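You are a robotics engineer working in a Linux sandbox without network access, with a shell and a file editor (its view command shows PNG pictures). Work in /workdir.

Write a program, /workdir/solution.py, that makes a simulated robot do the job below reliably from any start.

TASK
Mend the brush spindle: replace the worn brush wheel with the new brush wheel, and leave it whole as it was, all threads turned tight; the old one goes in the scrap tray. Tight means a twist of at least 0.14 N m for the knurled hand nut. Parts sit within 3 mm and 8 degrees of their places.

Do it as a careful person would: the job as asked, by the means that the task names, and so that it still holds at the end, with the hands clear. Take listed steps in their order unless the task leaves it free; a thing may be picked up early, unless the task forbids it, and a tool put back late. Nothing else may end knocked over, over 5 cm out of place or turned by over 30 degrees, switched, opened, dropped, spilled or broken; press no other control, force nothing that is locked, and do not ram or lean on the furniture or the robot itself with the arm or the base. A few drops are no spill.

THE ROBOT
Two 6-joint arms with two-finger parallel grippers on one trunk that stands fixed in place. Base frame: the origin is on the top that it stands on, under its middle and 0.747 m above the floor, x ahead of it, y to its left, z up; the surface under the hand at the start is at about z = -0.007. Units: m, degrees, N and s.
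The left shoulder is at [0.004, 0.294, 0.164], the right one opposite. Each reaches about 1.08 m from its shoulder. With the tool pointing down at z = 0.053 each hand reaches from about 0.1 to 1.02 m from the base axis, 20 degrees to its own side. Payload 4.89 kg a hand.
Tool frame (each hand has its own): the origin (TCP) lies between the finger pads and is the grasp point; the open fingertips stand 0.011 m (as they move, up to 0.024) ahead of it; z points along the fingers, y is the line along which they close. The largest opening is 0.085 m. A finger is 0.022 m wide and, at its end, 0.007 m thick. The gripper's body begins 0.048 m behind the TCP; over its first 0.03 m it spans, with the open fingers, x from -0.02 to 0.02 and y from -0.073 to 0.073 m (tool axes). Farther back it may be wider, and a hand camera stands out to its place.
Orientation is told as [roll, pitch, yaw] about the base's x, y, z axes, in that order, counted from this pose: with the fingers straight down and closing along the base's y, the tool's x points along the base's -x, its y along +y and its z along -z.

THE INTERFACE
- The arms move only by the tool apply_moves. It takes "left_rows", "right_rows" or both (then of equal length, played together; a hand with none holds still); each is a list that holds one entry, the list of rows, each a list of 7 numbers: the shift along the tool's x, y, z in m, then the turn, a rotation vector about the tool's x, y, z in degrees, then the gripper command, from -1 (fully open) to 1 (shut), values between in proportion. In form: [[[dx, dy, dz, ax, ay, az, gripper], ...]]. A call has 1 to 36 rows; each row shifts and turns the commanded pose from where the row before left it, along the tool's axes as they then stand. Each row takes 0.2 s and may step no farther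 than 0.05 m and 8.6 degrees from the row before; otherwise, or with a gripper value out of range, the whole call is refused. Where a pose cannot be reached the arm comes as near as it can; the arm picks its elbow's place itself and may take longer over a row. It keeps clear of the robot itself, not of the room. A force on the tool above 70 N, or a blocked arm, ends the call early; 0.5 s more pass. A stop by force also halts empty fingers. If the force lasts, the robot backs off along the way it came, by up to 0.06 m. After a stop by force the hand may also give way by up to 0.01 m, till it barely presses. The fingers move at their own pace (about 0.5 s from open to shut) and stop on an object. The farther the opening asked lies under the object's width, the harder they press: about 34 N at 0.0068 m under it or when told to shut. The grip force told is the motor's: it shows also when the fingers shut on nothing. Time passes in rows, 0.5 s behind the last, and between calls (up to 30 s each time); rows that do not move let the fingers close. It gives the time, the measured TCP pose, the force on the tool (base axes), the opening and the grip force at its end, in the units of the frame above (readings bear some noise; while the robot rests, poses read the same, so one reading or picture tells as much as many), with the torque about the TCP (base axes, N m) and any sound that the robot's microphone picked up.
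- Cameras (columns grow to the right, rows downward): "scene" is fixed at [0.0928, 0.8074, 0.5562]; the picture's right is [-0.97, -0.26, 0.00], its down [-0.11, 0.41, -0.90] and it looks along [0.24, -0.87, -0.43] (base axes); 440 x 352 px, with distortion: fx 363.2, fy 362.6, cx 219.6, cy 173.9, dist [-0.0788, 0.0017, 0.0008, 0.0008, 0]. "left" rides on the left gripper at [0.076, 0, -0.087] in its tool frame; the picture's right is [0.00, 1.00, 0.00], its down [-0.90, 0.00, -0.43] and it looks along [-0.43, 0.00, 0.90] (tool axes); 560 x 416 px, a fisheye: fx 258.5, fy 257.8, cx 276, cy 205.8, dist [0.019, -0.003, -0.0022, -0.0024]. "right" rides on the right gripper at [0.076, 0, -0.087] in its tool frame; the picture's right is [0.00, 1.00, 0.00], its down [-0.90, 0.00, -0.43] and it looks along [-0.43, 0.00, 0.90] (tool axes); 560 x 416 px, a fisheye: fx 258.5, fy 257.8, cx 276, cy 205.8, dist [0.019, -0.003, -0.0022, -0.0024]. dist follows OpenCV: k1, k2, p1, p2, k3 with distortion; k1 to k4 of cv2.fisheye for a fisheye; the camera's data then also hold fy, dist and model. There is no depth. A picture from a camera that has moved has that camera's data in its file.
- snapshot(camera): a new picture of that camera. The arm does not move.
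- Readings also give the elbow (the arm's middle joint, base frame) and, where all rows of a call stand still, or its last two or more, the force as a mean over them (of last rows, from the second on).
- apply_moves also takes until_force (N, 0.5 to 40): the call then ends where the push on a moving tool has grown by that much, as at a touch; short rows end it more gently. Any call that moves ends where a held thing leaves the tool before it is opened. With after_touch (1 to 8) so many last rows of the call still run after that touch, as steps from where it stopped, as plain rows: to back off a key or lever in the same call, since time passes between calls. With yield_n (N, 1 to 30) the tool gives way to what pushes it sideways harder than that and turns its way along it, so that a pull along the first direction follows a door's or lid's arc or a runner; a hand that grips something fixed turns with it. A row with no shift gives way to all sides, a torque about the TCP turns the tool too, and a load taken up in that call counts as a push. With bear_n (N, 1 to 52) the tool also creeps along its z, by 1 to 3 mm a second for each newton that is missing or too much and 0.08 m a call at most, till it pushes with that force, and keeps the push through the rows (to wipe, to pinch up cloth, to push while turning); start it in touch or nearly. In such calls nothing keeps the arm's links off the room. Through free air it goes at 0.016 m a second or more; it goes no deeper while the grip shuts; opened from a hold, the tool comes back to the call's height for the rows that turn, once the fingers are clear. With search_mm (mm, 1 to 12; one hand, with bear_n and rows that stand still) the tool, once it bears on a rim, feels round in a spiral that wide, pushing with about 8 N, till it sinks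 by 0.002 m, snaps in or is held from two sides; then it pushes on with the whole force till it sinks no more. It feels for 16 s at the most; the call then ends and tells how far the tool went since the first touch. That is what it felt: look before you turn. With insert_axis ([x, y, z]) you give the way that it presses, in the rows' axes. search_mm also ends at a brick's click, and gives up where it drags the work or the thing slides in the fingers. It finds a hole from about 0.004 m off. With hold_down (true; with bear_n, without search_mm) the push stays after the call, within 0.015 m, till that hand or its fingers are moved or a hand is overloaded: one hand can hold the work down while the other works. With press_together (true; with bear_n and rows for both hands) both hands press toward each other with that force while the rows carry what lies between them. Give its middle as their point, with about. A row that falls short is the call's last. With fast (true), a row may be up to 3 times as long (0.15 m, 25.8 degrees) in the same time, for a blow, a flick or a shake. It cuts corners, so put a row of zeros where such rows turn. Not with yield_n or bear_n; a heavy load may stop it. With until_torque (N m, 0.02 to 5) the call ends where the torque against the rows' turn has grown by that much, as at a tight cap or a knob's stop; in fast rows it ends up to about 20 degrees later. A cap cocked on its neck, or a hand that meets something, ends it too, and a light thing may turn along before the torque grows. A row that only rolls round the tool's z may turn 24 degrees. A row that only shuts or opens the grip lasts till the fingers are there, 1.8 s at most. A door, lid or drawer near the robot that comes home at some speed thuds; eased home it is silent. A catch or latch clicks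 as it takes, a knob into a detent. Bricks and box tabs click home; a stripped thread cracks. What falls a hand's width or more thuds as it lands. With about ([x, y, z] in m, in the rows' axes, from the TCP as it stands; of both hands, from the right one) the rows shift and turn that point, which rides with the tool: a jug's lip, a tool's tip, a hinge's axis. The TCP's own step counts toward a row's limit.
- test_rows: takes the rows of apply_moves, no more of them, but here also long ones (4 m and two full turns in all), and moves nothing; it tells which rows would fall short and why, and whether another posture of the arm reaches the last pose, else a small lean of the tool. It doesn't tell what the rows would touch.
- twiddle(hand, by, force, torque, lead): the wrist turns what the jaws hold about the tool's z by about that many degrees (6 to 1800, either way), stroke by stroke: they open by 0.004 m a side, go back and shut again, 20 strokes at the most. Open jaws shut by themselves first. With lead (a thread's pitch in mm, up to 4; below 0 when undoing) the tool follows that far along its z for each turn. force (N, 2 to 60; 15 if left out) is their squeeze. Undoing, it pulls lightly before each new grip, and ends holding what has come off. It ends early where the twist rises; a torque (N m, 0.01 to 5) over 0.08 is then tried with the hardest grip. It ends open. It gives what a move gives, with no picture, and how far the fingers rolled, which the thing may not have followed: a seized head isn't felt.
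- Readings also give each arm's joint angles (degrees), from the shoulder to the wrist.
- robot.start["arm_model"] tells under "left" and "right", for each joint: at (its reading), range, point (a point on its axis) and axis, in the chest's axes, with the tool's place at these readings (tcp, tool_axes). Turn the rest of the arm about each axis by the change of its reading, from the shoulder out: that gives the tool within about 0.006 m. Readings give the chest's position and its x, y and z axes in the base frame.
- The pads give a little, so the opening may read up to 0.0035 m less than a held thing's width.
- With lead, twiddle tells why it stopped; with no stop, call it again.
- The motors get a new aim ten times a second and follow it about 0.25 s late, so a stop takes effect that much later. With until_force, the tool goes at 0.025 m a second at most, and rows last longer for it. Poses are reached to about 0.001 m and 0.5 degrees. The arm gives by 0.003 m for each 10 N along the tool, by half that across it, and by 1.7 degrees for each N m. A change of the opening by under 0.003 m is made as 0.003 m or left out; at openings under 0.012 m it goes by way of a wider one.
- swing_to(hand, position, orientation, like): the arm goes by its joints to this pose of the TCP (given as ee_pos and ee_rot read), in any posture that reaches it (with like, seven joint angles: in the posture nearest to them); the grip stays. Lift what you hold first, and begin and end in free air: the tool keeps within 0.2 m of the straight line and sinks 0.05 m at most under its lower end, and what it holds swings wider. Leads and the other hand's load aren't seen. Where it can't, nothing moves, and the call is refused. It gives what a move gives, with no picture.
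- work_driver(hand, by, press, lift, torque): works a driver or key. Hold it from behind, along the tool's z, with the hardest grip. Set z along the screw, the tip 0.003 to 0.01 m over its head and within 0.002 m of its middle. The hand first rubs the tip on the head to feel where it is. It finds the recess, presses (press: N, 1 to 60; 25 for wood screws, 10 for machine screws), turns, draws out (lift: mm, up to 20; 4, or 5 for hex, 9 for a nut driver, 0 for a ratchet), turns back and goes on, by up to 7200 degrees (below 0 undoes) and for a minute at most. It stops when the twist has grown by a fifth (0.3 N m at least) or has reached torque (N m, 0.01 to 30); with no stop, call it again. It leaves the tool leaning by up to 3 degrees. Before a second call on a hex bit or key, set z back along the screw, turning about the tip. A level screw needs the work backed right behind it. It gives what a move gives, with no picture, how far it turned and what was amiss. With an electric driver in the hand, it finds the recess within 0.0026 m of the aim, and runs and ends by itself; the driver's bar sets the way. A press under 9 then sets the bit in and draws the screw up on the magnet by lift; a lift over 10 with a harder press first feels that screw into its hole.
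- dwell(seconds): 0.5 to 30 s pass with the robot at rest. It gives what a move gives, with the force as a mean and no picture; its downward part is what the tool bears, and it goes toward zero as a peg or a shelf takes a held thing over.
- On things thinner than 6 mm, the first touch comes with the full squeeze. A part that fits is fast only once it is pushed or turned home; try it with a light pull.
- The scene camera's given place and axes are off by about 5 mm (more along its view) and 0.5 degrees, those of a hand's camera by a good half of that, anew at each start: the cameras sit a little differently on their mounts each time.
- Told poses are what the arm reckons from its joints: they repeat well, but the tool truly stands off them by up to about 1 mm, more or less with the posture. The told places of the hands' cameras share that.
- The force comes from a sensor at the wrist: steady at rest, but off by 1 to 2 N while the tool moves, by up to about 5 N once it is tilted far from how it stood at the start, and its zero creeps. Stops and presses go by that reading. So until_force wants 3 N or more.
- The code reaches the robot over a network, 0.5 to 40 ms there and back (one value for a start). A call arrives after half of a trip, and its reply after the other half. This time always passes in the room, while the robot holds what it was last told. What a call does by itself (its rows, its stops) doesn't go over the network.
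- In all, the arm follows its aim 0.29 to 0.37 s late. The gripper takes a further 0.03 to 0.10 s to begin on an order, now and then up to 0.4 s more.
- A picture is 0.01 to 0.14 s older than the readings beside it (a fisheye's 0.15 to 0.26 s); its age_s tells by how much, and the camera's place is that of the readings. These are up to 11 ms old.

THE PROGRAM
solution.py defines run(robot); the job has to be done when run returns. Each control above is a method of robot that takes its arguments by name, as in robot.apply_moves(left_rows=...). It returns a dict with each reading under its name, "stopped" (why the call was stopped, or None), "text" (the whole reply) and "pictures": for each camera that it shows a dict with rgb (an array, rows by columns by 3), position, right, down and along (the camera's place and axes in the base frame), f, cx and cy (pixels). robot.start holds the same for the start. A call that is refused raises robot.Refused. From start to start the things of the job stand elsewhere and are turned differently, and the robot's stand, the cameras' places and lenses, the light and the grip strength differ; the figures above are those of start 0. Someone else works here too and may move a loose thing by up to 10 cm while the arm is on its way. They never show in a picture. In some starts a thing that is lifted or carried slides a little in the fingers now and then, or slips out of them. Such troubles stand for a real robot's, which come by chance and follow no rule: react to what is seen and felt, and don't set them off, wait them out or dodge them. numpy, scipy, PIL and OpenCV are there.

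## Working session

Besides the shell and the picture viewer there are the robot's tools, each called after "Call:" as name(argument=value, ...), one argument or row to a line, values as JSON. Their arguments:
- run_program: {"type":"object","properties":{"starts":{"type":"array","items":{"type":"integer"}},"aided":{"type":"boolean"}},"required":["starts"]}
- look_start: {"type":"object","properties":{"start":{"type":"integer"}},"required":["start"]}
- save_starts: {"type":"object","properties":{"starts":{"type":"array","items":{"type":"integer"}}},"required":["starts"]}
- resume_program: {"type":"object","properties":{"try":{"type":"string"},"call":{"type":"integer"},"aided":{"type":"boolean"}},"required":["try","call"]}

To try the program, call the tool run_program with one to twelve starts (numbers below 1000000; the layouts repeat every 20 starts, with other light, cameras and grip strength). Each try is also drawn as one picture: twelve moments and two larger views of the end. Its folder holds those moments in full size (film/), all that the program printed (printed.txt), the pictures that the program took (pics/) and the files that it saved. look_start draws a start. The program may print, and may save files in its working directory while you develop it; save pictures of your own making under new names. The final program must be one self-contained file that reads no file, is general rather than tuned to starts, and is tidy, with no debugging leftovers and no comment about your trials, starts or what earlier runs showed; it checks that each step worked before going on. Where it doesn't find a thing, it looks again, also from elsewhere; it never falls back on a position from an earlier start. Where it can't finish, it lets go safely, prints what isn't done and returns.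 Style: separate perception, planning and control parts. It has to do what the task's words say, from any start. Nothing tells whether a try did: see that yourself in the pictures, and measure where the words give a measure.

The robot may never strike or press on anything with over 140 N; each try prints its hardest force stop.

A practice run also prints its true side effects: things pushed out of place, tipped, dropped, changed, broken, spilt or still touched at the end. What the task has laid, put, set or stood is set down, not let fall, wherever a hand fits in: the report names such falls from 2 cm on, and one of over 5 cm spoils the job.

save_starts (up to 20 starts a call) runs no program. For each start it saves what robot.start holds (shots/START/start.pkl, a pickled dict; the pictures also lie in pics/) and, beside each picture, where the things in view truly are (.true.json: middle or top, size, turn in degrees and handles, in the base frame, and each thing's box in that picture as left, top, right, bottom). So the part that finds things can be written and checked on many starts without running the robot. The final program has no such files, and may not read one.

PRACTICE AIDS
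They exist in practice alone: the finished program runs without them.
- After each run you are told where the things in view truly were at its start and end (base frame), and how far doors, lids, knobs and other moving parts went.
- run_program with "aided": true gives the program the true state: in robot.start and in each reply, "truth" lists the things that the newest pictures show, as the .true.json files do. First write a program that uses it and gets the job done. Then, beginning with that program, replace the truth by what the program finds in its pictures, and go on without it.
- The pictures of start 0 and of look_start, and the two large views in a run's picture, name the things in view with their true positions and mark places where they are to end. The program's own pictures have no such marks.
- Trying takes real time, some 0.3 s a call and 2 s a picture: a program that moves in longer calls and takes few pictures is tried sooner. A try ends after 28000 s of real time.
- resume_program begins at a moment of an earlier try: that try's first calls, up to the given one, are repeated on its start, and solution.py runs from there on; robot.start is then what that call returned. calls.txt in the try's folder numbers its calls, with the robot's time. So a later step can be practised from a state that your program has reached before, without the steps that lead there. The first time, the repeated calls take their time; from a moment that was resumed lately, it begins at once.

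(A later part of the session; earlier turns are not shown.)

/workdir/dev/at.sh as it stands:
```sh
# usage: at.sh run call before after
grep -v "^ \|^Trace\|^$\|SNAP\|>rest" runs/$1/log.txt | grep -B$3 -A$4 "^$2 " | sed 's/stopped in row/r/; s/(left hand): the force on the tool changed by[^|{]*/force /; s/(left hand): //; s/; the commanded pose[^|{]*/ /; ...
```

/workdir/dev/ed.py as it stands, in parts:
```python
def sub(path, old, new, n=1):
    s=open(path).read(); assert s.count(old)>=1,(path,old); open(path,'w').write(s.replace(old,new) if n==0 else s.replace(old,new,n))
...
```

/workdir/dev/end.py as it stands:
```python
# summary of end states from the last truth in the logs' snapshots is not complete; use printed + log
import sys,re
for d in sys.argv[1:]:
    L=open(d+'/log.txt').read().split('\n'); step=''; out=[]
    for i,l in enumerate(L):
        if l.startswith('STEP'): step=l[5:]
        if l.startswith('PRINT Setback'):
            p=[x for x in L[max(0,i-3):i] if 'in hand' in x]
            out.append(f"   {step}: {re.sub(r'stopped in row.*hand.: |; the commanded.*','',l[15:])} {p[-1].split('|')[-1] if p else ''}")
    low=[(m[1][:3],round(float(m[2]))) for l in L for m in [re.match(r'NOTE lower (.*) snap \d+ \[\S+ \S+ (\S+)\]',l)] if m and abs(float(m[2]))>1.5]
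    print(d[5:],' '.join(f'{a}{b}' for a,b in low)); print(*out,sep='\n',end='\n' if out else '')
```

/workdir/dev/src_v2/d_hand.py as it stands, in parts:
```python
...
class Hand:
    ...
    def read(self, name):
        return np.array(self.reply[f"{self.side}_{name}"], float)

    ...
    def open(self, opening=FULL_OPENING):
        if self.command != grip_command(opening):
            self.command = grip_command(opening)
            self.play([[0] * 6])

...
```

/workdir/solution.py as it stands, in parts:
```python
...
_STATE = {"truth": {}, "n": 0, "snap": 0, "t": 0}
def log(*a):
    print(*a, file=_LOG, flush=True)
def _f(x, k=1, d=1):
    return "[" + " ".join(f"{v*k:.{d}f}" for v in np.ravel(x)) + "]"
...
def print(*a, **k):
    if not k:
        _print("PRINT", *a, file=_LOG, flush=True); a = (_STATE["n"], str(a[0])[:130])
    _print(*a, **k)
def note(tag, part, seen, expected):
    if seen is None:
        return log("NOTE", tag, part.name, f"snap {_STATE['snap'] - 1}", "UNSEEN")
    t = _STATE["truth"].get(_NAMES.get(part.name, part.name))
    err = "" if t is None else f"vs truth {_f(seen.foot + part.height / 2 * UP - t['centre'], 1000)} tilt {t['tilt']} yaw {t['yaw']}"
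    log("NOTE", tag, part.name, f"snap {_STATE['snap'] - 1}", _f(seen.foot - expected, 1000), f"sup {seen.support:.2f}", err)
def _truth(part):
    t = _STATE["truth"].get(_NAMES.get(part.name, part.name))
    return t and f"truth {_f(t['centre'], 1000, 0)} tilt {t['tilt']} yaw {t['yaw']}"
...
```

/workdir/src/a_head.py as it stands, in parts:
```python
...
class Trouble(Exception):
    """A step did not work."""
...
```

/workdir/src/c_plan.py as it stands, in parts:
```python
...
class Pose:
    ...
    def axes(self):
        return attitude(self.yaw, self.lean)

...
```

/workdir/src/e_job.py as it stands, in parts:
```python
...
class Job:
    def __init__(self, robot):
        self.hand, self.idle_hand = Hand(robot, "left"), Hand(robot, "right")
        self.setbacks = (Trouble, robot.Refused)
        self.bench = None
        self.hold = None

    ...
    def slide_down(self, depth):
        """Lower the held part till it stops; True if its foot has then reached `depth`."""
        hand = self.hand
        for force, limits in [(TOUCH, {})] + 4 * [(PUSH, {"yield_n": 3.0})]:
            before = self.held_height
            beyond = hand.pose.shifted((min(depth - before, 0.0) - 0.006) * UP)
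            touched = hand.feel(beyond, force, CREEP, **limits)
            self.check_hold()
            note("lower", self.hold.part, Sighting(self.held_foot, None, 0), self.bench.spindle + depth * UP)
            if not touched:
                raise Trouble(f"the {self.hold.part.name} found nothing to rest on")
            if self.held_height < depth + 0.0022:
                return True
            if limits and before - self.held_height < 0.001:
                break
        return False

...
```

Call:
run_program(
  starts=[46,47,48,49,50,51,52,53,54,55,56,57],
  aided=true,
)

```text
start 46: the program ran to its end; ended at 614 s after 387 calls; force stops 0; side effects: none; picture: runs/029_start46/film.png
truly, at the start (base frame, m): spindle stand middle [0.343, 0.14, 0.082], turned -67.0 degrees; black brush wheel middle [0.343, 0.14, 0.051], turned -67.0 degrees; new brush wheel middle [0.23, 0.299, 0.007], turned -117.0 degrees; buffing wheel middle [0.343, 0.14, 0.122], turned -67.0 degrees; clamp flange middle [0.343, 0.14, 0.139], turned -67.0 degrees; knurled hand nut middle [0.343, 0.14, 0.152], turned -67.0 degrees; end cap middle [0.343, 0.14, 0.17], turned -67.0 degrees; worn brush wheel middle [0.343, 0.14, 0.087], turned -67.0 degrees; scrap tray inside top [0.387, -0.137, -0.002], turned -110.0 degrees; leaflet middle [0.576, 0.224, 0.127], turned -88.0 degrees; scrap tray middle [0.387, -0.137, 0.005], turned -110.0 degrees; spares box lid middle [0.599, 0.65, 0.061], turned -78.0 degrees
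truly, at the end (base frame, m): spindle stand middle [0.343, 0.14, 0.082], turned -67.0 degrees; black brush wheel middle [0.343, 0.14, 0.051], turned -67.0 degrees; new brush wheel middle [0.343, 0.14, 0.087], turned -127.0 degrees; buffing wheel middle [0.343, 0.14, 0.122], turned -67.0 degrees; clamp flange middle [0.343, 0.14, 0.139], turned -52.0 degrees; knurled hand nut middle [0.343, 0.14, 0.152], turned -177.0 degrees; end cap middle [0.343, 0.14, 0.17], turned -67.0 degrees; worn brush wheel middle [0.389, -0.137, 0.011], turned -82.0 degrees; scrap tray inside top [0.387, -0.137, -0.002], turned -110.0 degrees; scrap tray middle [0.387, -0.137, 0.005], turned -110.0 degrees
387 The spindle is mended and the worn wheel lies in the scrap tray.
387 robot 614.0 s, real 820 s, calls 387

start 47: the program ran to its end; ended at 698 s after 437 calls; force stops 0; side effects: none; picture: runs/029_start47/film.png
truly, at the start (base frame, m): spindle stand middle [0.32, -0.024, 0.088], turned -33.0 degrees; black brush wheel middle [0.32, -0.024, 0.056], turned -33.0 degrees; new brush wheel middle [0.333, 0.199, 0.013], turned 66.0 degrees; buffing wheel middle [0.32, -0.024, 0.128], turned -33.0 degrees; clamp flange middle [0.32, -0.024, 0.145], turned -33.0 degrees; knurled hand nut middle [0.32, -0.024, 0.158], turned -33.0 degrees; end cap middle [0.32, -0.024, 0.176], turned -33.0 degrees; worn brush wheel middle [0.32, -0.024, 0.092], turned -33.0 degrees; scrap tray inside top [0.364, -0.239, 0.004], turned -112.0 degrees; leaflet middle [0.575, 0.013, 0.133], turned -89.0 degrees
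truly, at the end (base frame, m): spindle stand middle [0.32, -0.024, 0.088], turned -33.0 degrees; black brush wheel middle [0.32, -0.023, 0.056], turned -33.0 degrees; new brush wheel middle [0.32, -0.023, 0.092], turned 87.0 degrees; buffing wheel middle [0.32, -0.023, 0.128], turned -35.0 degrees; clamp flange middle [0.321, -0.023, 0.145], turned -32.0 degrees; knurled hand nut middle [0.32, -0.024, 0.158], turned 96.0 degrees; end cap middle [0.32, -0.024, 0.176], turned -32.0 degrees; worn brush wheel middle [0.365, -0.233, 0.017], turned -93.0 degrees; scrap tray inside top [0.364, -0.239, 0.004], turned -112.0 degrees; leaflet middle [0.575, 0.013, 0.133], turned -89.0 degrees
275 Setback: the buffing wheel found nothing to rest on
437 The spindle is mended and the worn wheel lies in the scrap tray.
437 robot 697.6 s, real 907 s, calls 437

start 48: the program ran to its end; ended at 632 s after 388 calls; force stops 0; side effects: none; picture: runs/029_start48/film.png
truly, at the start (base frame, m): spindle stand middle [0.349, 0.12, 0.086], turned -98.0 degrees; black brush wheel middle [0.349, 0.12, 0.054], turned -98.0 degrees; new brush wheel middle [0.309, 0.282, 0.01], turned -148.0 degrees; buffing wheel middle [0.349, 0.12, 0.126], turned -98.0 degrees; clamp flange middle [0.349, 0.12, 0.143], turned -98.0 degrees; knurled hand nut middle [0.349, 0.12, 0.156], turned -98.0 degrees; end cap middle [0.349, 0.12, 0.174], turned -98.0 degrees; worn brush wheel middle [0.349, 0.12, 0.09], turned -98.0 degrees; scrap tray inside top [0.338, -0.115, 0.002], turned -85.0 degrees; spares box lid middle [0.611, 0.665, 0.064], turned -80.0 degrees; leaflet middle [0.599, 0.256, 0.131], turned -74.0 degrees; spares box middle [0.611, 0.665, 0.036],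 turned -80.0 degrees; scrap tray middle [0.338, -0.115, 0.009], turned -85.0 degrees
truly, at the end (base frame, m): spindle stand middle [0.349, 0.12, 0.086], turned -98.0 degrees; black brush wheel middle [0.349, 0.12, 0.054], turned -98.0 degrees; new brush wheel middle [0.35, 0.12, 0.09], turned -157.0 degrees; buffing wheel middle [0.35, 0.12, 0.126], turned -99.0 degrees; clamp flange middle [0.35, 0.12, 0.143], turned -98.0 degrees; knurled hand nut middle [0.349, 0.12, 0.156], turned 83.0 degrees; end cap middle [0.349, 0.12, 0.174], turned -129.0 degrees; worn brush wheel middle [0.341, -0.112, 0.014], turned -102.0 degrees; scrap tray inside top [0.338, -0.115, 0.002], turned -85.0 degrees; scrap tray middle [0.338, -0.115, 0.009], turned -85.0 degrees
388 The spindle is mended and the worn wheel lies in the scrap tray.
388 robot 632.4 s, real 870 s, calls 388

start 49: the program ran to its end; ended at 718 s after 453 calls; force stops 0; side effects: none; picture: runs/029_start49/film.png
truly, at the start (base frame, m): spindle stand middle [0.253, 0.093, 0.085], turned -51.0 degrees; black brush wheel middle [0.253, 0.093, 0.053], turned -51.0 degrees; new brush wheel middle [0.204, 0.284, 0.009], turned -49.0 degrees; buffing wheel middle [0.253, 0.093, 0.125], turned -51.0 degrees; clamp flange middle [0.253, 0.093, 0.142], turned -51.0 degrees; knurled hand nut middle [0.253, 0.093, 0.155], turned -51.0 degrees; end cap middle [0.253, 0.093, 0.173], turned -51.0 degrees; worn brush wheel middle [0.253, 0.093, 0.089], turned -51.0 degrees; scrap tray inside top [0.273, -0.093, 0.001], turned -80.0 degrees; spares box lid middle [0.475, 0.653, 0.063], turned -75.0 degrees; leaflet middle [0.531, 0.082, 0.13], turned -85.0 degrees; spares box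 middle [0.475, 0.653, 0.035], turned -75.0 degrees; bearing oil bottle cap middle [0.713, -0.339, 0.116], turned -78.0 degrees; scrap tray middle [0.273, -0.093, 0.008], turned -80.0 degrees
truly, at the end (base frame, m): spindle stand middle [0.253, 0.093, 0.085], turned -51.0 degrees; black brush wheel middle [0.253, 0.093, 0.053], turned -51.0 degrees; new brush wheel middle [0.253, 0.092, 0.089], turned -54.0 degrees; buffing wheel middle [0.253, 0.092, 0.125], turned -54.0 degrees; clamp flange middle [0.253, 0.093, 0.142], turned 145.0 degrees; knurled hand nut middle [0.253, 0.093, 0.155], turned 179.0 degrees; end cap middle [0.253, 0.093, 0.173], turned -46.0 degrees; worn brush wheel middle [0.272, -0.093, 0.013], turned -49.0 degrees; scrap tray inside top [0.273, -0.093, 0.001], turned -80.0 degrees; leaflet middle [0.531, 0.082, 0.13], turned -85.0 degrees; scrap tray middle [0.273, -0.093, 0.008], turned -80.0 degrees
122 Setback: stopped in row 13 (left hand): the held thing left the tool; the commanded pose is now the measured one
156 Setback: stopped in row 9 (left hand): the held thing left the tool; the commanded pose is now the measured one
453 The spindle is mended and the worn wheel lies in the scrap tray.
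453 robot 717.7 s, real 906 s, calls 453

start 50: the program ran to its end; ended at 608 s after 386 calls; force stops 0; side effects: none; picture: runs/029_start50/film.png
truly, at the start (base frame, m): spindle stand middle [0.452, 0.096, 0.081], turned -88.0 degrees; black brush wheel middle [0.452, 0.096, 0.049], turned -88.0 degrees; new brush wheel middle [0.253, 0.027, 0.005], turned 96.0 degrees; buffing wheel middle [0.452, 0.096, 0.121], turned -88.0 degrees; clamp flange middle [0.452, 0.096, 0.138], turned -88.0 degrees; knurled hand nut middle [0.452, 0.096, 0.151], turned -88.0 degrees; end cap middle [0.452, 0.096, 0.169], turned -88.0 degrees; worn brush wheel middle [0.452, 0.096, 0.085], turned -88.0 degrees; scrap tray inside top [0.443, -0.1, -0.003], turned -101.0 degrees; scrap tray middle [0.443, -0.1, 0.004], turned -101.0 degrees; spares box lid middle [0.715, 0.569, 0.059], turned -87.0 degrees; spares box middle [0.715, 0.569, 0.031], turned -87.0 degrees; leaflet middle [0.716, 0.114, 0.125], turned -91.0 degrees
truly, at the end (base frame, m): spindle stand middle [0.452, 0.096, 0.081], turned -88.0 degrees; black brush wheel middle [0.452, 0.096, 0.049], turned -88.0 degrees; new brush wheel middle [0.452, 0.096, 0.085], turned 91.0 degrees; buffing wheel middle [0.452, 0.096, 0.121], turned -87.0 degrees; clamp flange middle [0.453, 0.097, 0.138], turned -104.0 degrees; knurled hand nut middle [0.452, 0.096, 0.151], turned 158.0 degrees; end cap middle [0.452, 0.096, 0.169], turned -88.0 degrees; worn brush wheel middle [0.444, -0.099, 0.009], turned -88.0 degrees; scrap tray inside top [0.443, -0.1, -0.003], turned -101.0 degrees; scrap tray middle [0.443, -0.1, 0.004], turned -101.0 degrees
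386 The spindle is mended and the worn wheel lies in the scrap tray.
386 robot 608.0 s, real 835 s, calls 386

start 51: the program ran to its end; ended at 634 s after 389 calls; force stops 0; side effects: none; picture: runs/029_start51/film.png
truly, at the start (base frame, m): spindle stand middle [0.232, 0.207, 0.084], turned -73.0 degrees; black brush wheel middle [0.232, 0.207, 0.053], turned -73.0 degrees; new brush wheel middle [0.449, 0.143, 0.009], turned -115.0 degrees; buffing wheel middle [0.232, 0.207, 0.124], turned -73.0 degrees; clamp flange middle [0.232, 0.207, 0.141], turned -73.0 degrees; knurled hand nut middle [0.232, 0.207, 0.154], turned -73.0 degrees; end cap middle [0.232, 0.207, 0.172], turned -73.0 degrees; worn brush wheel middle [0.232, 0.207, 0.088], turned -73.0 degrees; scrap tray inside top [0.187, -0.012, 0.0], turned -128.0 degrees; leaflet middle [0.645, 0.017, 0.129], turned -99.0 degrees; spares box lid middle [0.707, 0.628, 0.063], turned -92.0 degrees
truly, at the end (base frame, m): spindle stand middle [0.232, 0.207, 0.084], turned -73.0 degrees; black brush wheel middle [0.232, 0.207, 0.053], turned -73.0 degrees; new brush wheel middle [0.232, 0.207, 0.088], turned -136.0 degrees; buffing wheel middle [0.232, 0.207, 0.124], turned -75.0 degrees; clamp flange middle [0.232, 0.207, 0.141], turned -59.0 degrees; knurled hand nut middle [0.232, 0.207, 0.154], turned 174.0 degrees; end cap middle [0.232, 0.207, 0.172], turned -103.0 degrees; worn brush wheel middle [0.191, -0.011, 0.013], turned -74.0 degrees; scrap tray inside top [0.187, -0.012, 0.0], turned -128.0 degrees; scrap tray middle [0.187, -0.012, 0.007], turned -128.0 degrees
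389 The spindle is mended and the worn wheel lies in the scrap tray.
389 robot 634.3 s, real 848 s, calls 389

start 52: the program ran to its end; ended at 605 s after 387 calls; force stops 0; side effects: none; picture: runs/029_start52/film.png
truly, at the start (base frame, m): spindle stand middle [0.449, 0.137, 0.079], turned -83.0 degrees; black brush wheel middle [0.449, 0.137, 0.047], turned -83.0 degrees; new brush wheel middle [0.271, 0.149, 0.003], turned -28.0 degrees; buffing wheel middle [0.449, 0.137, 0.119], turned -83.0 degrees; clamp flange middle [0.449, 0.137, 0.136], turned -83.0 degrees; knurled hand nut middle [0.449, 0.137, 0.149], turned -83.0 degrees; end cap middle [0.449, 0.137, 0.167], turned -83.0 degrees; worn brush wheel middle [0.449, 0.137, 0.083], turned -83.0 degrees; scrap tray inside top [0.261, -0.018, -0.005], turned -105.0 degrees; spares box lid middle [0.799, 0.522, 0.057], turned -98.0 degrees
truly, at the end (base frame, m): spindle stand middle [0.449, 0.137, 0.079], turned -83.0 degrees; black brush wheel middle [0.449, 0.138, 0.047], turned -83.0 degrees; new brush wheel middle [0.449, 0.138, 0.083], turned 36.0 degrees; buffing wheel middle [0.449, 0.137, 0.119], turned -84.0 degrees; clamp flange middle [0.449, 0.137, 0.136], turned -69.0 degrees; knurled hand nut middle [0.449, 0.137, 0.149], turned 63.0 degrees; end cap middle [0.449, 0.137, 0.167], turned -81.0 degrees; worn brush wheel middle [0.264, -0.015, 0.007], turned -85.0 degrees; scrap tray inside top [0.261, -0.018, -0.005], turned -105.0 degrees; scrap tray middle [0.261, -0.018, 0.002], turned -105.0 degrees
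387 The spindle is mended and the worn wheel lies in the scrap tray.
387 robot 604.9 s, real 851 s, calls 387

start 53: the program ran to its end; ended at 635 s after 394 calls; force stops 0; side effects: none; picture: runs/029_start53/film.png
truly, at the start (base frame, m): spindle stand middle [0.406, 0.209, 0.084], turned -57.0 degrees; black brush wheel middle [0.406, 0.209, 0.053], turned -57.0 degrees; new brush wheel middle [0.366, 0.373, 0.009], turned 82.0 degrees; buffing wheel middle [0.406, 0.209, 0.124], turned -57.0 degrees; clamp flange middle [0.406, 0.209, 0.141], turned -57.0 degrees; knurled hand nut middle [0.406, 0.209, 0.154], turned -57.0 degrees; end cap middle [0.406, 0.209, 0.172], turned -57.0 degrees; worn brush wheel middle [0.406, 0.209, 0.089], turned -57.0 degrees; scrap tray inside top [0.315, -0.089, 0.0], turned -114.0 degrees; leaflet middle [0.664, 0.19, 0.129], turned -92.0 degrees; scrap tray middle [0.315, -0.089, 0.007], turned -114.0 degrees
truly, at the end (base frame, m): spindle stand middle [0.406, 0.209, 0.084], turned -57.0 degrees; black brush wheel middle [0.406, 0.209, 0.053], turned -57.0 degrees; new brush wheel middle [0.407, 0.209, 0.089], turned 60.0 degrees; buffing wheel middle [0.406, 0.209, 0.124], turned -59.0 degrees; clamp flange middle [0.407, 0.209, 0.141], turned -48.0 degrees; knurled hand nut middle [0.406, 0.209, 0.154], turned -131.0 degrees; end cap middle [0.406, 0.209, 0.172], turned -59.0 degrees; worn brush wheel middle [0.316, -0.087, 0.013], turned -57.0 degrees; scrap tray inside top [0.315, -0.089, 0.0], turned -114.0 degrees; scrap tray middle [0.315, -0.089, 0.007], turned -114.0 degrees
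394 The spindle is mended and the worn wheel lies in the scrap tray.
394 robot 635.1 s, real 846 s, calls 394

start 54: the program ran to its end; ended at 609 s after 389 calls; force stops 0; side effects: none; picture: runs/029_start54/film.png
truly, at the start (base frame, m): spindle stand middle [0.368, 0.116, 0.086], turned -110.0 degrees; black brush wheel middle [0.368, 0.116, 0.055], turned -110.0 degrees; new brush wheel middle [0.357, 0.322, 0.011], turned 152.0 degrees; buffing wheel middle [0.368, 0.116, 0.126], turned -110.0 degrees; clamp flange middle [0.368, 0.116, 0.143], turned -110.0 degrees; knurled hand nut middle [0.368, 0.116, 0.156], turned -110.0 degrees; end cap middle [0.368, 0.116, 0.174], turned -110.0 degrees; worn brush wheel middle [0.368, 0.116, 0.091], turned -110.0 degrees; scrap tray inside top [0.277, -0.105, 0.002], turned -89.0 degrees; spares box lid middle [0.781, 0.585, 0.065], turned -94.0 degrees; leaflet middle [0.68, 0.091, 0.131], turned -105.0 degrees; spares box middle [0.781, 0.585, 0.036], turned -94.0 degrees
truly, at the end (base frame, m): spindle stand middle [0.368, 0.116, 0.086], turned -110.0 degrees; black brush wheel middle [0.368, 0.116, 0.055], turned -110.0 degrees; new brush wheel middle [0.368, 0.117, 0.091], turned 129.0 degrees; buffing wheel middle [0.368, 0.116, 0.126], turned -110.0 degrees; clamp flange middle [0.368, 0.117, 0.143], turned -108.0 degrees; knurled hand nut middle [0.368, 0.116, 0.156], turned -85.0 degrees; end cap middle [0.368, 0.116, 0.174], turned -111.0 degrees; worn brush wheel middle [0.278, -0.101, 0.015], turned -108.0 degrees; scrap tray inside top [0.277, -0.105, 0.002], turned -89.0 degrees; scrap tray middle [0.277, -0.105, 0.009], turned -89.0 degrees
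389 The spindle is mended and the worn wheel lies in the scrap tray.
389 robot 608.9 s, real 867 s, calls 389

start 55: the program ran to its end; ended at 626 s after 392 calls; force stops 0; side effects: none; picture: runs/029_start55/film.png
truly, at the start (base frame, m): spindle stand middle [0.391, 0.118, 0.078], turned -127.0 degrees; black brush wheel middle [0.391, 0.118, 0.047], turned -127.0 degrees; new brush wheel middle [0.21, 0.276, 0.003], turned -130.0 degrees; buffing wheel middle [0.391, 0.118, 0.119], turned -127.0 degrees; clamp flange middle [0.391, 0.118, 0.136], turned -127.0 degrees; knurled hand nut middle [0.391, 0.118, 0.148], turned -127.0 degrees; end cap middle [0.391, 0.118, 0.166], turned -127.0 degrees; worn brush wheel middle [0.391, 0.118, 0.083], turned -127.0 degrees; scrap tray inside top [0.422, -0.086, -0.006], turned -108.0 degrees; leaflet middle [0.661, -0.025, 0.123], turned -96.0 degrees; scrap tray middle [0.422, -0.086, 0.001], turned -108.0 degrees; spares box lid middle [0.736, 0.605, 0.057], turned -90.0 degrees
truly, at the end (base frame, m): spindle stand middle [0.391, 0.118, 0.078], turned -127.0 degrees; black brush wheel middle [0.391, 0.118, 0.047], turned -128.0 degrees; new brush wheel middle [0.392, 0.118, 0.083], turned -129.0 degrees; buffing wheel middle [0.391, 0.118, 0.119], turned -127.0 degrees; clamp flange middle [0.392, 0.117, 0.136], turned -142.0 degrees; knurled hand nut middle [0.391, 0.118, 0.148], turned 159.0 degrees; end cap middle [0.391, 0.118, 0.166], turned -125.0 degrees; worn brush wheel middle [0.423, -0.084, 0.007], turned -98.0 degrees; scrap tray inside top [0.422, -0.086, -0.006], turned -108.0 degrees; scrap tray middle [0.422, -0.086, 0.001], turned -108.0 degrees
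392 The spindle is mended and the worn wheel lies in the scrap tray.
392 robot 626.0 s, real 827 s, calls 392

start 56: the program ran to its end; ended at 608 s after 388 calls; force stops 0; side effects: none; picture: runs/029_start56/film.png
truly, at the start (base frame, m): spindle stand middle [0.355, 0.084, 0.079], turned -139.0 degrees; black brush wheel middle [0.355, 0.084, 0.048], turned -139.0 degrees; new brush wheel middle [0.463, 0.252, 0.004], turned 138.0 degrees; buffing wheel middle [0.355, 0.084, 0.12], turned -139.0 degrees; clamp flange middle [0.355, 0.084, 0.137], turned -139.0 degrees; knurled hand nut middle [0.355, 0.084, 0.149], turned -139.0 degrees; end cap middle [0.355, 0.084, 0.167], turned -139.0 degrees; worn brush wheel middle [0.355, 0.084, 0.084], turned -139.0 degrees; scrap tray inside top [0.344, -0.127, -0.004], turned -137.0 degrees; leaflet middle [0.679, -0.06, 0.124], turned -98.0 degrees; scrap tray middle [0.344, -0.127, 0.003], turned -137.0 degrees; spares box lid middle [0.816, 0.546, 0.058], turned -97.0 degrees
truly, at the end (base frame, m): spindle stand middle [0.355, 0.084, 0.079], turned -139.0 degrees; black brush wheel middle [0.355, 0.084, 0.048], turned -139.0 degrees; new brush wheel middle [0.356, 0.084, 0.084], turned 159.0 degrees; buffing wheel middle [0.356, 0.084, 0.12], turned -20.0 degrees; clamp flange middle [0.356, 0.084, 0.137], turned -137.0 degrees; knurled hand nut middle [0.355, 0.084, 0.149], turned -84.0 degrees; end cap middle [0.355, 0.084, 0.167], turned -79.0 degrees; worn brush wheel middle [0.343, -0.125, 0.008], turned -136.0 degrees; scrap tray inside top [0.344, -0.127, -0.004], turned -137.0 degrees; scrap tray middle [0.344, -0.127, 0.003], turned -137.0 degrees
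388 The spindle is mended and the worn wheel lies in the scrap tray.
388 robot 607.9 s, real 816 s, calls 388

start 57: the program ran to its end; ended at 630 s after 388 calls; force stops 0; side effects: none; picture: runs/029_start57/film.png
truly, at the start (base frame, m): spindle stand middle [0.352, 0.106, 0.088], turned -33.0 degrees; black brush wheel middle [0.352, 0.106, 0.056], turned -33.0 degrees; new brush wheel middle [0.196, 0.323, 0.012], turned 164.0 degrees; buffing wheel middle [0.352, 0.106, 0.128], turned -33.0 degrees; clamp flange middle [0.352, 0.106, 0.145], turned -33.0 degrees; knurled hand nut middle [0.352, 0.106, 0.158], turned -33.0 degrees; end cap middle [0.352, 0.106, 0.176], turned -33.0 degrees; worn brush wheel middle [0.352, 0.106, 0.092], turned -33.0 degrees; scrap tray inside top [0.318, -0.141, 0.004], turned -107.0 degrees; leaflet middle [0.581, 0.147, 0.132], turned -75.0 degrees
truly, at the end (base frame, m): spindle stand middle [0.351, 0.106, 0.088], turned -33.0 degrees; black brush wheel middle [0.351, 0.106, 0.056], turned -33.0 degrees; new brush wheel middle [0.352, 0.106, 0.092], turned -155.0 degrees; buffing wheel middle [0.352, 0.106, 0.128], turned -37.0 degrees; clamp flange middle [0.352, 0.105, 0.145], turned -33.0 degrees; knurled hand nut middle [0.351, 0.106, 0.158], turned -121.0 degrees; end cap middle [0.351, 0.106, 0.176], turned -33.0 degrees; worn brush wheel middle [0.32, -0.139, 0.016], turned -33.0 degrees; scrap tray inside top [0.318, -0.141, 0.004], turned -107.0 degrees; scrap tray middle [0.318, -0.141, 0.011], turned -107.0 degrees; leaflet middle [0.581, 0.147, 0.132], turned -75.0 degrees
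388 The spindle is mended and the worn wheel lies in the scrap tray.
388 robot 630.0 s, real 828 s, calls 388
```

```bash
cd /workdir && python3 dev/end.py runs/029* ; sh dev/at.sh 029_start47 275 22 30
```

```text
029_start46 new6 buf29
029_start47 spa39 buf24 buf22 buf21
   fit the spacer and the buffing wheel: the buffing wheel found nothing to rest on  in hand [0.5 0.0 0.2] t0
029_start48 buf28
029_start49 buf29 end4 end4
   take off the clamp flange: the held thing left the tool  in hand [-19.1 -0.7 -189.1] t180
   take off the clamp flange: the held thing left the tool  in hand [-0.4 -30.6 -87.9] t180
029_start50 new19
029_start51 new56
029_start52 
029_start53 
029_start54 new14 end4
029_start55 new14
029_start56 
029_start57 
251 t402.4 let_go>open [319.2 -24.1 131.0] [0.0 -0.1 -0.2] F [0.4 0.1 0.0] Tz -0.01 op 0.0476 0.0 
252 t403.6 let_go>move [319.1 -23.7 215.8] [0.0 -0.1 -0.2] F [0.3 0.0 -0.5] Tz -0.02 op 0.0476 0.1 
253 t404.7 let_go>open [319.1 -23.7 215.8] [0.0 -0.1 -0.2] F [0.4 -0.1 -0.4] Tz -0.03 op 0.0851 0.1 
254 TEST every row is in reach
255 t408.0 travel>move [429.8 301.5 89.7] [0.0 0.0 -0.2] F [0.2 0.1 0.1] Tz -0.02 op 0.0851 0.1 
NOTE table buffing wheel snap 37 [-0.2 0.5 0.0] sup 0.93 vs truth [-0.2 -0.1 -0.2] tilt 0 yaw -33.0
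258 t410.0 grip>move [429.5 302.1 69.5] [0.0 0.0 -0.2] F [0.5 0.0 0.3] Tz 0.0 op 0.0851 0.2 
261 t412.1 grip>open [429.6 302.2 69.7] [0.0 -0.1 -0.2] F [0.6 0.1 0.4] Tz 0.0 op 0.0563 0.0 
262 t414.1 approach>feel [429.8 301.7 39.6] [0.0 -0.1 -0.2] F [0.1 0.1 0.1] Tz -0.02 op 0.0563 0.0 
263 t415.8 shut_on>open [429.8 301.7 39.6] [0.0 -0.1 0.0] F [0.1 0.1 0.1] Tz -0.02 op 0.0384 34.2 
NOTE hold buffing wheel snap 39 [-0.2 0.0 0.0] sup 0.95 vs truth [-0.4 -0.3 -0.2] tilt 0 yaw -33.0
266 TEST every row is in reach
267 t424.8 travel>move [358.1 87.8 239.5] [-0.2 -0.2 -1.9] F [0.3 0.3 -0.7] Tz -0.01 op 0.0384 33.5 | in hand [0.0 0.3 0.3] t0
268 t427.6 travel>move [320.2 -23.8 239.6] [-0.2 0.1 -2.8] F [0.6 0.5 -0.7] Tz -0.02 op 0.0384 33.2 | in hand [1.1 1.0 0.2] t0
NOTE hold buffing wheel snap 40 [0.1 -0.0 0.0] sup 0.95 vs truth [-0.9 -0.8 -0.2] tilt 0 yaw -40.0
271 t429.5 bring_over_pin>move [320.1 -23.8 233.1] [-0.2 0.1 -2.8] F [0.4 -0.2 -0.4] Tz -0.02 op 0.0384 34.0 | in hand [1.0 1.0 -0.3] t0
272 t435.8 slide_down>feel [319.8 -24.1 178.9] [-0.1 0.0 -2.7] F [0.7 -1.0 -3.0] Tz 0.03 op 0.0384 33.3 STOP r 29 force | in hand [0.3 0.2 -0.1] t1
NOTE lower buffing wheel snap 40 [0.0 -0.0 23.5] sup 0.00 vs truth [-0.2 0.3 0.1] tilt 1 yaw -41.0
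273 t437.2 slide_down>feel [319.8 -23.9 177.8] [-0.1 0.0 -2.6] F [0.4 -0.6 -1.4] Tz 0.07 op 0.0384 33.2 STOP r 5 force | in hand [0.3 -0.0 -0.0] t1
NOTE lower buffing wheel snap 40 [-0.1 -0.2 22.4] sup 0.00 vs truth [-0.3 0.1 0.0] tilt 1 yaw -40.0
274 t438.6 slide_down>feel [319.6 -24.1 176.4] [-0.1 0.0 -2.6] F [0.5 -0.5 -2.5] Tz 0.04 op 0.0384 33.3 STOP r 5 force | in hand [0.5 0.2 -0.6] t1
NOTE lower buffing wheel snap 40 [-0.3 -0.4 21.0] sup 0.00 vs truth [-0.5 -0.1 0.6] tilt 1 yaw -41.0
275 t442.1 slide_down>feel [319.6 -24.0 155.6] [0.0 0.0 -2.6] F [-1.5 2.2 9.9] Tz -0.02 op 0.0384 33.9 | in hand [0.5 0.0 0.2] t0
NOTE lower buffing wheel snap 40 [-0.3 -0.3 0.2] sup 0.00 vs truth [-0.5 0.0 -0.2] tilt 0 yaw -41.0
PRINT Setback: the buffing wheel found nothing to rest on
276 t446.1 lift_off>feel [319.3 -23.6 234.3] [-0.1 0.0 -2.7] F [0.7 -0.1 -1.0] Tz -0.03 op 0.0384 33.4 | in hand [0.8 0.7 -0.5] t0
277 TEST every row is in reach
278 t453.9 travel>move [310.9 159.6 80.7] [-0.1 0.0 -2.7] F [0.8 0.2 -0.4] Tz -0.03 op 0.0384 33.7 | in hand [0.2 0.5 0.1] t0
279 t455.5 touch_down>feel [310.9 159.3 56.6] [-0.1 0.0 -2.7] F [0.6 0.2 -0.4] Tz -0.01 op 0.0384 33.8 | in hand [0.2 0.8 0.2] t0
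280 t458.4 touch_down>feel [311.3 159.4 39.4] [-0.1 0.0 -2.7] F [0.7 -0.1 0.2] Tz 0.01 op 0.0381 33.9 STOP r 12 force | in hand [-0.2 0.7 0.4] t0
NOTE set buffing wheel snap 40 [1.2 -0.6 -0.2] sup 0.00 vs truth [0.3 -0.6 38.9] tilt 0 yaw -41.0
281 t459.5 let_go>open [310.6 159.9 39.3] [-0.1 0.0 -2.7] F [0.8 -0.1 -0.2] Tz -0.01 op 0.056 0.0 
282 t460.5 let_go>move [310.3 159.6 89.1] [-0.1 -0.1 -2.6] F [0.5 0.3 -0.8] Tz -0.02 op 0.056 0.1 
283 t461.5 let_go>open [310.3 159.5 89.1] [-0.1 -0.1 -2.6] F [0.6 0.3 -0.7] Tz -0.03 op 0.0851 0.1 
NOTE table buffing wheel snap 41 [1.4 -0.3 0.2] sup 0.93 vs truth [0.4 -0.3 -0.2] tilt 0 yaw -41.0
286 t463.8 let_go>move [310.4 159.2 138.6] [0.2 -0.1 -2.6] F [0.7 -0.2 -0.6] Tz -0.05 op 0.0851 0.0 
287 t466.0 travel>move [319.8 -24.3 215.5] [0.0 0.1 0.0] F [0.5 0.3 -0.6] Tz -0.01 op 0.0851 0.1 
NOTE spindle spacer snap 42 [0.9 0.0 0.0] sup 0.73 vs truth [-0.3 -0.7 -0.3] tilt 0 yaw -47.0
290 t468.4 travel>move [319.9 -24.2 215.5] [0.0 0.1 0.0] F [0.4 0.4 -0.3] Tz -0.01 op 0.0851 0.0 
NOTE spindle spacer snap 43 [1.0 -0.0 0.0] sup 0.72 vs truth [-0.2 -0.7 -0.3] tilt 0 yaw -47.0
293 TEST every row is in reach
294 t470.6 travel>move [319.9 -24.2 215.5] [0.0 0.1 0.0] F [0.5 0.2 -0.3] Tz -0.02 op 0.0851 0.0 
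295 t471.6 grip>move [320.3 -24.3 161.0] [0.0 0.1 0.0] F [0.5 0.0 -0.3] Tz -0.02 op 0.0851 0.1 
296 t472.7 grip>open [320.3 -24.3 161.0] [0.0 0.1 0.0] F [0.4 0.1 -0.3] Tz -0.02 op 0.0479 0.1 
297 t474.5 approach>feel [320.2 -24.2 131.1] [0.0 0.1 0.0] F [0.6 0.1 -0.2] Tz -0.01 op 0.0479 0.1 
298 t476.6 shut_on>open [320.1 -24.2 131.3] [-0.1 0.1 0.0] F [0.5 0.2 -0.1] Tz 0.0 op 0.0297 34.2 
299 t477.8 slide_down>feel [320.1 -24.3 131.3] [-0.1 0.1 0.0] F [0.5 0.3 0.3] Tz -0.01 op 0.0297 34.9 STOP r 3 force | in hand [1.2 0.3 0.3] t0
NOTE lower spacer snap 43 [-0.3 0.0 0.0] sup 0.00 vs truth [-1.4 0.3 -0.3] tilt 0 yaw -47.0
300 t478.8 let_go>open [320.1 -24.3 131.2] [-0.1 0.1 0.0] F [0.6 0.3 -0.2] Tz -0.01 op 0.0476 0.0 
301 t480.0 let_go>move [319.8 -24.3 215.7] [-0.1 0.1 0.0] F [0.5 -0.1 -0.3] Tz -0.02 op 0.0476 0.1 
302 t481.1 let_go>open [319.9 -24.3 215.7] [-0.1 0.1 0.0] F [0.6 0.0 -0.5] Tz -0.02 op 0.0851 0.1 
303 TEST every row is in reach
304 t483.6 travel>move [311.7 160.1 89.2] [0.2 0.0 -0.1] F [0.4 0.1 -0.2] Tz -0.01 op 0.0851 0.1 
```

```bash
cd /workdir && sh dev/at.sh 029_start49 122 6 44; cat runs/029_start49/printed.txt
```

```text
116 t180.0 grip>move [252.2 93.4 189.9] [0.0 0.0 0.0] F [0.6 0.2 -0.2] Tz 0.01 op 0.0851 0.0 
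117 t181.1 grip>open [252.1 93.4 189.9] [0.0 0.0 0.0] F [0.7 0.1 -0.1] Tz 0.01 op 0.0633 0.1 
118 t183.1 approach>feel [252.0 93.3 160.5] [0.0 0.0 0.0] F [0.5 0.3 -0.2] Tz 0.01 op 0.0633 0.2 
119 t184.8 shut_on>open [252.0 93.3 160.7] [-0.1 0.0 0.0] F [0.4 0.4 1.4] Tz 0.0 op 0.0441 31.2 
120 t187.4 lift_off>feel [252.3 93.2 209.0] [0.0 0.0 0.0] F [0.7 0.5 -1.7] Tz -0.01 op 0.0441 31.8 | in hand [-0.0 -0.2 -0.1] t0
121 TEST every row is in reach
122 t190.7 travel>move [342.0 214.0 209.0] [-0.1 0.0 20.2] F [0.7 0.2 0.3] Tz 0.0 op 0.0 24.2 STOP r 13 the held thing left the tool {'heard': 'thud'} | in hand [-19.1 -0.7 -189.1] t180
PRINT Setback: r 13 the held thing left the tool 
123 t191.7 let_go>open [342.0 213.9 209.0] [-0.1 0.0 20.2] F [0.7 0.1 0.3] Tz 0.0 op 0.0178 0.1 
124 t192.6 let_go>move [341.9 213.6 212.1] [-0.1 0.0 20.2] F [0.5 0.0 -0.3] Tz 0.0 op 0.0178 0.1 
125 t194.0 let_go>open [341.8 213.6 211.9] [-0.1 0.0 20.2] F [0.7 0.0 -0.5] Tz 0.0 op 0.0851 0.1 
126 t195.7 travel>move [252.2 92.7 212.3] [0.1 -0.1 -0.1] F [1.1 0.8 -0.6] Tz 0.02 op 0.0851 0.1 
NOTE spindle buffing wheel snap 15 [-0.0 -0.2 0.0] sup 0.79 vs truth [-0.3 -0.4 -0.2] tilt 0 yaw -51.0
129 t198.0 travel>move [252.5 92.8 212.4] [0.0 -0.1 -0.1] F [0.8 0.6 -0.4] Tz 0.02 op 0.0851 0.0 
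NOTE spindle clamp flange snap 16 [-3.2 0.2 0.0] sup 0.66 vs truth [-75.5 -114.0 140.8] tilt 180 yaw 82.0
132 t201.8 travel>move [252.6 92.7 212.1] [0.1 0.1 70.1] F [0.5 0.2 0.1] Tz 0.01 op 0.0851 0.0 
NOTE spindle clamp flange snap 17 [-0.7 -3.2 0.0] sup 0.65 vs truth [-73.0 -117.5 140.8] tilt 180 yaw 82.0
135 t207.5 travel>move [252.6 92.5 212.4] [-0.1 0.1 -69.9] F [1.0 0.0 -0.7] Tz 0.0 op 0.0851 0.1 
NOTE spindle clamp flange snap 18 UNSEEN
138 t212.5 travel>move [360.0 360.9 439.5] [-0.2 0.0 0.0] F [0.8 0.6 -0.7] Tz 0.01 op 0.0851 0.0 
141 t217.2 travel>move [330.1 180.3 439.6] [-0.2 0.0 0.0] F [0.8 0.2 -0.8] Tz 0.0 op 0.0851 0.0 
144 t221.8 travel>move [299.5 20.4 399.7] [-0.2 0.0 0.0] F [0.5 -0.2 -0.7] Tz 0.0 op 0.0851 0.1 
147 TEST every row is in reach
148 t229.6 travel>move [322.6 207.3 68.9] [-0.1 0.2 -150.1] F [0.9 -0.3 0.1] Tz 0.01 op 0.0851 0.0 
NOTE table clamp flange snap 22 [1.6 0.7 0.0] sup 0.84 vs truth [-0.7 0.3 0.0] tilt 180 yaw 82.0
151 t231.6 grip>move [324.1 207.5 48.5] [0.0 0.2 -150.0] F [0.5 0.1 -0.3] Tz 0.02 op 0.0851 0.1 
152 t232.6 grip>open [324.0 207.5 48.5] [0.0 0.2 -150.0] F [0.8 0.2 -0.4] Tz 0.02 op 0.0633 0.0 
153 t234.5 approach>feel [324.3 207.5 19.3] [0.0 0.2 -150.0] F [0.3 0.0 -0.5] Tz 0.01 op 0.0633 0.0 
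154 t236.3 shut_on>open [324.3 207.5 19.4] [0.1 0.0 -150.0] F [0.0 -0.3 2.1] Tz 0.04 op 0.0444 31.3 
155 TEST every row is in reach
156 t238.9 travel>move [324.1 207.3 107.3] [-0.1 -0.2 -150.0] F [0.9 -0.1 -0.2] Tz -0.01 op 0.0 24.8 STOP r 9 the held thing left the tool | in hand [-0.4 -30.6 -87.9] t180
PRINT Setback: r 9 the held thing left the tool 
157 t239.9 let_go>open [324.3 207.2 107.1] [0.0 -0.2 -150.0] F [0.8 -0.1 -0.4] Tz 0.0 op 0.0178 0.2 
158 t241.0 let_go>move [323.9 207.3 157.0] [0.0 -0.1 -150.0] F [0.8 -0.1 -0.4] Tz 0.01 op 0.0178 0.0 
159 t242.6 let_go>open [323.9 207.3 157.0] [0.0 -0.2 -150.0] F [0.5 -0.1 -0.4] Tz 0.01 op 0.0851 0.1 
160 t247.7 travel>move [253.0 92.7 212.2] [-0.2 0.1 0.0] F [0.4 0.3 -0.6] Tz 0.02 op 0.0851 0.1 
NOTE spindle buffing wheel snap 23 [-0.0 -0.3 0.0] sup 0.82 vs truth [-0.3 -0.5 -0.2] tilt 0 yaw -51.0
163 TEST every row is in reach
164 t251.3 travel>move [324.5 206.8 69.7] [0.1 0.0 14.9] F [0.5 0.1 -0.2] Tz 0.02 op 0.0851 0.0 
NOTE table clamp flange snap 24 [-15.8 26.8 0.0] sup 0.64 vs truth [-0.5 0.1 0.0] tilt 180 yaw 75.0
167 TEST every row is in reach
168 t253.8 travel>move [308.5 234.2 69.5] [-0.2 -0.1 0.3] F [0.6 -0.2 -0.3] Tz 0.01 op 0.0851 0.2 
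NOTE table clamp flange snap 25 [0.0 0.1 0.0] sup 0.75 vs truth [-0.5 0.2 0.0] tilt 180 yaw 75.0
171 t255.8 grip>move [308.4 234.4 49.3] [-0.2 0.0 -0.2] F [0.5 -0.1 0.0] Tz 0.0 op 0.0851 0.0 
172 t256.8 grip>open [308.5 234.3 49.3] [-0.2 0.0 -0.2] F [0.3 -0.1 -0.1] Tz 0.0 op 0.0633 0.1 
173 t258.9 approach>feel [308.7 234.4 18.8] [-0.2 0.0 -0.2] F [0.2 0.0 -0.3] Tz 0.02 op 0.0633 0.1 
174 t260.8 shut_on>open [308.5 234.4 18.8] [-0.2 0.0 -0.2] F [0.4 -0.2 -0.4] Tz 0.0 op 0.043 31.4 
175 TEST every row is in reach
176 t266.7 travel>move [450.3 360.2 59.0] [0.2 -0.4 44.9] F [0.6 -0.6 -1.0] Tz 0.0 op 0.043 31.6 | in hand [-0.6 -0.0 0.8] t180
177 t268.3 touch_down>feel [450.3 360.3 34.8] [0.0 0.1 44.9] F [0.8 0.4 -0.7] Tz 0.03 op 0.043 32.1 | in hand [-0.4 -0.0 0.0] t180
178 t271.0 touch_down>feel [450.8 360.5 18.8] [0.0 0.1 44.9] F [0.6 0.1 0.6] Tz 0.0 op 0.043 31.7 STOP r 11 force | in hand [-0.2 -0.5 0.0] t180
122 Setback: stopped in row 13 (left hand): the held thing left the tool; the commanded pose is now the measured one
156 Setback: stopped in row 9 (left hand): the held thing left the tool; the commanded pose is now the measured one
453 The spindle is mended and the worn wheel lies in the scrap tray.
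453 robot 717.7 s, real 906 s, calls 453
```

```bash
cd /workdir && for d in runs/01[5-9]* runs/02[0-6]* runs/029*; do [ -f $d/log.txt ] && python3 dev/end.py $d 2>/dev/null | grep -i "left the tool\|slipped\|slid" | sed "s|^|${d#runs/}|" | cut -c1-170; done; cat dev/z_trials.py | head -80
```

```text
023_start2   fit the new brush wheel: the held thing left the tool  in hand [3.4 4.2 -110.1] t0
023_start5   fit the clamp flange: the held thing left the tool  in hand [13.1 -130.3 -187.1] t4
023_start9   fit the spacer and the buffing wheel: the held thing left the tool  in hand [1.1 -2.8 -140.4] t179
025_start20   screw the hand nut tight: the hand nut slid in the fingers  in hand [-0.6 -0.9 3.9] t0
025_start21   find the spindle, the tray and the new wheel: the held thing left the tool 
025_start21   find the spindle, the tray and the new wheel: the held thing left the tool 
025_start23   lay the worn brush wheel in the scrap tray: the held thing left the tool  in hand [9.5 12.9 -194.4] t0
025_start23   lay the worn brush wheel in the scrap tray: the held thing left the tool  in hand [8.5 2.1 -68.8] t0
025_start28   lay the worn brush wheel in the scrap tray: the worn brush wheel slipped in the fingers  in hand [-0.5 -0.1 -41.2] t0
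025_start28   fit the new brush wheel: the held thing left the tool  in hand [-3.2 2.0 -57.7] t0
025_start28   fit the new brush wheel: the held thing left the tool  in hand [-0.4 -0.2 -182.0] t0
025_start33   fit the clamp flange: the clamp flange slid in the fingers  in hand [-1.0 -0.2 -5.8] t1
025_start34   take off the spacer: the spacer slipped in the fingers  in hand [0.3 0.5 -83.6] t0
026_start36   take off the clamp flange: the held thing left the tool  in hand [84.3 -29.6 -180.9] t172
026_start36   take off the spacer: the spacer slipped out of the fingers 
026_start36   fit the spacer and the buffing wheel: the held thing left the tool 
026_start37   fit the spacer and the buffing wheel: the held thing left the tool  in hand [3.2 -29.1 -158.4] t0
026_start37   fit the clamp flange: the held thing left the tool  in hand [0.6 1.8 -185.5] t0
026_start39   fit the new brush wheel: the held thing left the tool  in hand [5.6 14.0 -181.3] t0
026_start39   fit the spacer and the buffing wheel: the spacer slid in the fingers  in hand [-0.2 -0.5 -5.0] t0
026_start39   fit the spacer and the buffing wheel: the held thing left the tool  in hand [-9.0 25.6 -31.3] t40
026_start41   fit the new brush wheel: the new brush wheel slipped out of the fingers  in hand [-4.1 1.6 -16.1] t0
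026_start43   take off the clamp flange: the clamp flange slipped in the fingers  in hand [-0.3 0.7 -43.3] t0
026_start43   fit the spacer and the buffing wheel: the held thing left the tool  in hand [0.4 12.8 -176.6] t0
026_start45   fit the spacer and the buffing wheel: the spacer slid in the fingers  in hand [-0.6 0.4 -3.8] t1
029_start49   take off the clamp flange: the held thing left the tool  in hand [-19.1 -0.7 -189.1] t180
029_start49   take off the clamp flange: the held thing left the tool  in hand [-0.4 -30.6 -87.9] t180

def print(*a, **k):
    _print("PRINT", *a, file=_LOG, flush=True) if not k else _print(*a, **k)
def _run(robot):
    global ATTEMPTS
    job = Job(robot); hand = job.hand
    rng = np.random.default_rng(int(abs(robot.start["left_ee_pos"][0] * 1e4 + robot.start["left_wrist_force"][0] * 10)) + SEED)
    for name, step in list(job.steps())[:6]:
        log("STEP", name)
        if not job.attempt(step):
            return
    bench = job.bench; ATTEMPTS = 2
    yaw = _STATE["truth"].get("spindle stand", {"yaw": bench.shaft_corner - 30})["yaw"]
    def edge(out):
        sides = [turn((yaw + a) * UP) @ (h + out, rng.uniform(-0.03, 0.03), 0) + bench.spindle for a, h in ((0, .075), (90, .06), (180, .075), (270, .06))]
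        return max(sides, key=lambda p: min(apart(p, q) for q in bench.loose.values()) - 0.3 * p[0])
    def ring(r):
        return bench.spindle + turn(rng.uniform(0, 360) * UP) @ (r, 0, 0)
    def release(place, z):
        for dz in np.arange(0, 0.2, 0.01):
            poses = bench.grips(job.hold, at_height(place, bench.table + z + dz), least=0.003)
            poses = [p for p in poses if bench.clearance(p.shifted(0.011 * UP), 0.05, job.hold) > 0.003]
            if poses: break
        job.travel(job.first_reachable(poses))
    def on_edge():
        hold = replace(job.hold, lean=82.0); job.hold = hold
        pose = job.first_reachable(p.shifted(0.04 * UP) for p in bench.parking_places(hold, 0.0) if (p.shifted(0.04 * UP).balls(0.03) @ [0, 0, 1, -1]).min() > bench.table + 0.005 and abs(p.axes[:, 2] @ unit(p.wrist()[0][2] - p.wrist()[0][1])) < 0.6)
        job.travel(pose.shifted(0.1 * UP)); hand.feel(pose, 8.0)
    trials = [("edge", SPACER, on_edge), ("edge", SPACER, on_edge),
              ("plate edge", NEW, lambda: release(bench.spindle + 0.099 * unit(edge(0.0) - bench.spindle), 0.025)),
              ("plate edge", FLANGE, lambda: release(edge(rng.uniform(0.002, 0.015)), 0.025)),
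              ("plate edge", SPACER, lambda: release(edge(rng.uniform(0.002, 0.012)), 0.025)),
              ("plate", SPACER, lambda: release(ring(0.063), 0.03)),
              ("in tray", SPACER, lambda: release(bench.tray[0] + turn(bench.tray[1] * UP) @ (rng.uniform(0.02, 0.05), 0, 0), 0.03)),
              ("tray rim", BUFFING, lambda: release(bench.tray[0] + turn(bench.tray[1] * UP) @ (rng.uniform(0.04, 0.1), 0, 0), 0.04)),
              ("on flange", BUFFING, lambda: release(bench.loose[FLANGE] + turn(rng.uniform(0, 360) * UP) @ (0.03, 0, 0), 0.04))]
    lost = set()
    for index in rng.permutation(len(trials)):
        name, part, go = trials[index]
        if part in lost or (ONLY and name not in ONLY): continue
        try:
            if not job.attempt(lambda: job.fetch(part)):
                lost.add(part); continue
            go()
            hand.open(hand.opening + 0.012); hand.rest(); job.hold = None
            hand.move(hand.pose.shifted(0.06 * UP))
            log("TRIAL", name, part.name, "call", _STATE["n"], "snap", _STATE["snap"])
            job.recover()
            log("LIES", _truth(part))
            ok = job.attempt(lambda: (job.fetch(part), job.park()))
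            log("RESULT", name, part.name, ok, "call", _STATE["n"], _truth(part))
            if not ok: lost.add(part); job.give_up()
        except (Trouble, KeyError) as e:
            log("SETUP FAILED", name, part.name, e); job.give_up()
SEED = 1
ONLY = ("plate", "plate edge")
```

```bash
cd /workdir && python3 - <<'EOF'
exec(open('dev/ed.py').read())
sub(E,'''            if not touched:
                raise Trouble(f"the {self.hold.part.name} found nothing to rest on")''','''            if not touched and self.held_height < depth - 0.003:
                raise Trouble(f"the {self.hold.part.name} found nothing to rest on")''')
sub(E,'''        self.setbacks = (Trouble, robot.Refused)
''','''        self.setbacks = (Trouble, robot.Refused, np.linalg.LinAlgError)
''')
import re
s=open(E).read()
s=re.sub(r'        seen = locate_tipped\(views, part, place\)\n        log\("TIPPED".*\n        return seen\n','        return locate_tipped(views, part, place)\n',s)
open(E,'w').write(s)
open(Z,'a').write('''_locate_tipped = locate_tipped
def locate_tipped(views, part, place):
    seen = _locate_tipped(views, part, place)
    log("TIPPED", part.name, _f(place, 1000), _STATE["snap"] - len(views), len(views), seen and (_f(seen.foot, 1000), _f(seen.axes[:, 2], 1, 2), round(seen.support, 2)), _truth(part))
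    return seen
''')
EOF
cat > dev/final.sh <<'EOF'
cd /workdir; cat src/a_head.py src/b_see.py src/c_plan.py src/d_hand.py src/e_job.py | grep -v '^ *note(\|^ *log(' > solution.py; python3 -m pyflakes solution.py; python3 -c "compile(open('solution.py').read(),'s','exec')"; awk 'length > 100 {print FILENAME": "FNR": "$0}' solution.py; wc -l solution.py
EOF
sh dev/final.sh
python3 - <<'EOF'
import ast,re
s=open('/workdir/solution.py').read()
t=ast.parse(s)
names=set()
for n in ast.walk(t):
    if isinstance(n,(ast.FunctionDef,ast.ClassDef)): names.add(n.name)
    if isinstance(n,ast.Name) and isinstance(n.ctx,ast.Store): names.add(n.id)
    if isinstance(n,ast.alias): names.add(n.asname or n.name)
    if isinstance(n,ast.Attribute) and isinstance(n.ctx,ast.Store): names.add(n.attr)
for n in sorted(names):
    if len(re.findall(r'\b'+re.escape(n)+r'\b',s))<2: print('unused',n)
EOF
```

```text
solution.py: 365:         "dark": (1 - mat * ramp(light, 0.2, 0.35)) * ramp(warm, 0.35, 0.22) * ramp(light, 0.9, 0.65),
solution.py: 470:     for lean, yaw in [(0, 0), *product((25, 50) if part.keyed else (30, 60, 90), range(0, 360, 20))]:
solution.py: 579:                 places = [p for _, p in spot_part(view, CAP, foot[2], Grid.around(foot, 0.06, 0.001))]
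solution.py: 787:         return wheel in self.loose and abs(self.loose[wheel][2] - self.table - SPACER.height) < 0.002
solution.py: 835:         rated = [([self.clearance(pose.shifted(rise * UP), part.width + 0.02, None, (part, *ignored))
1618 solution.py
unused run
python3.13: No module named pyflakes
```

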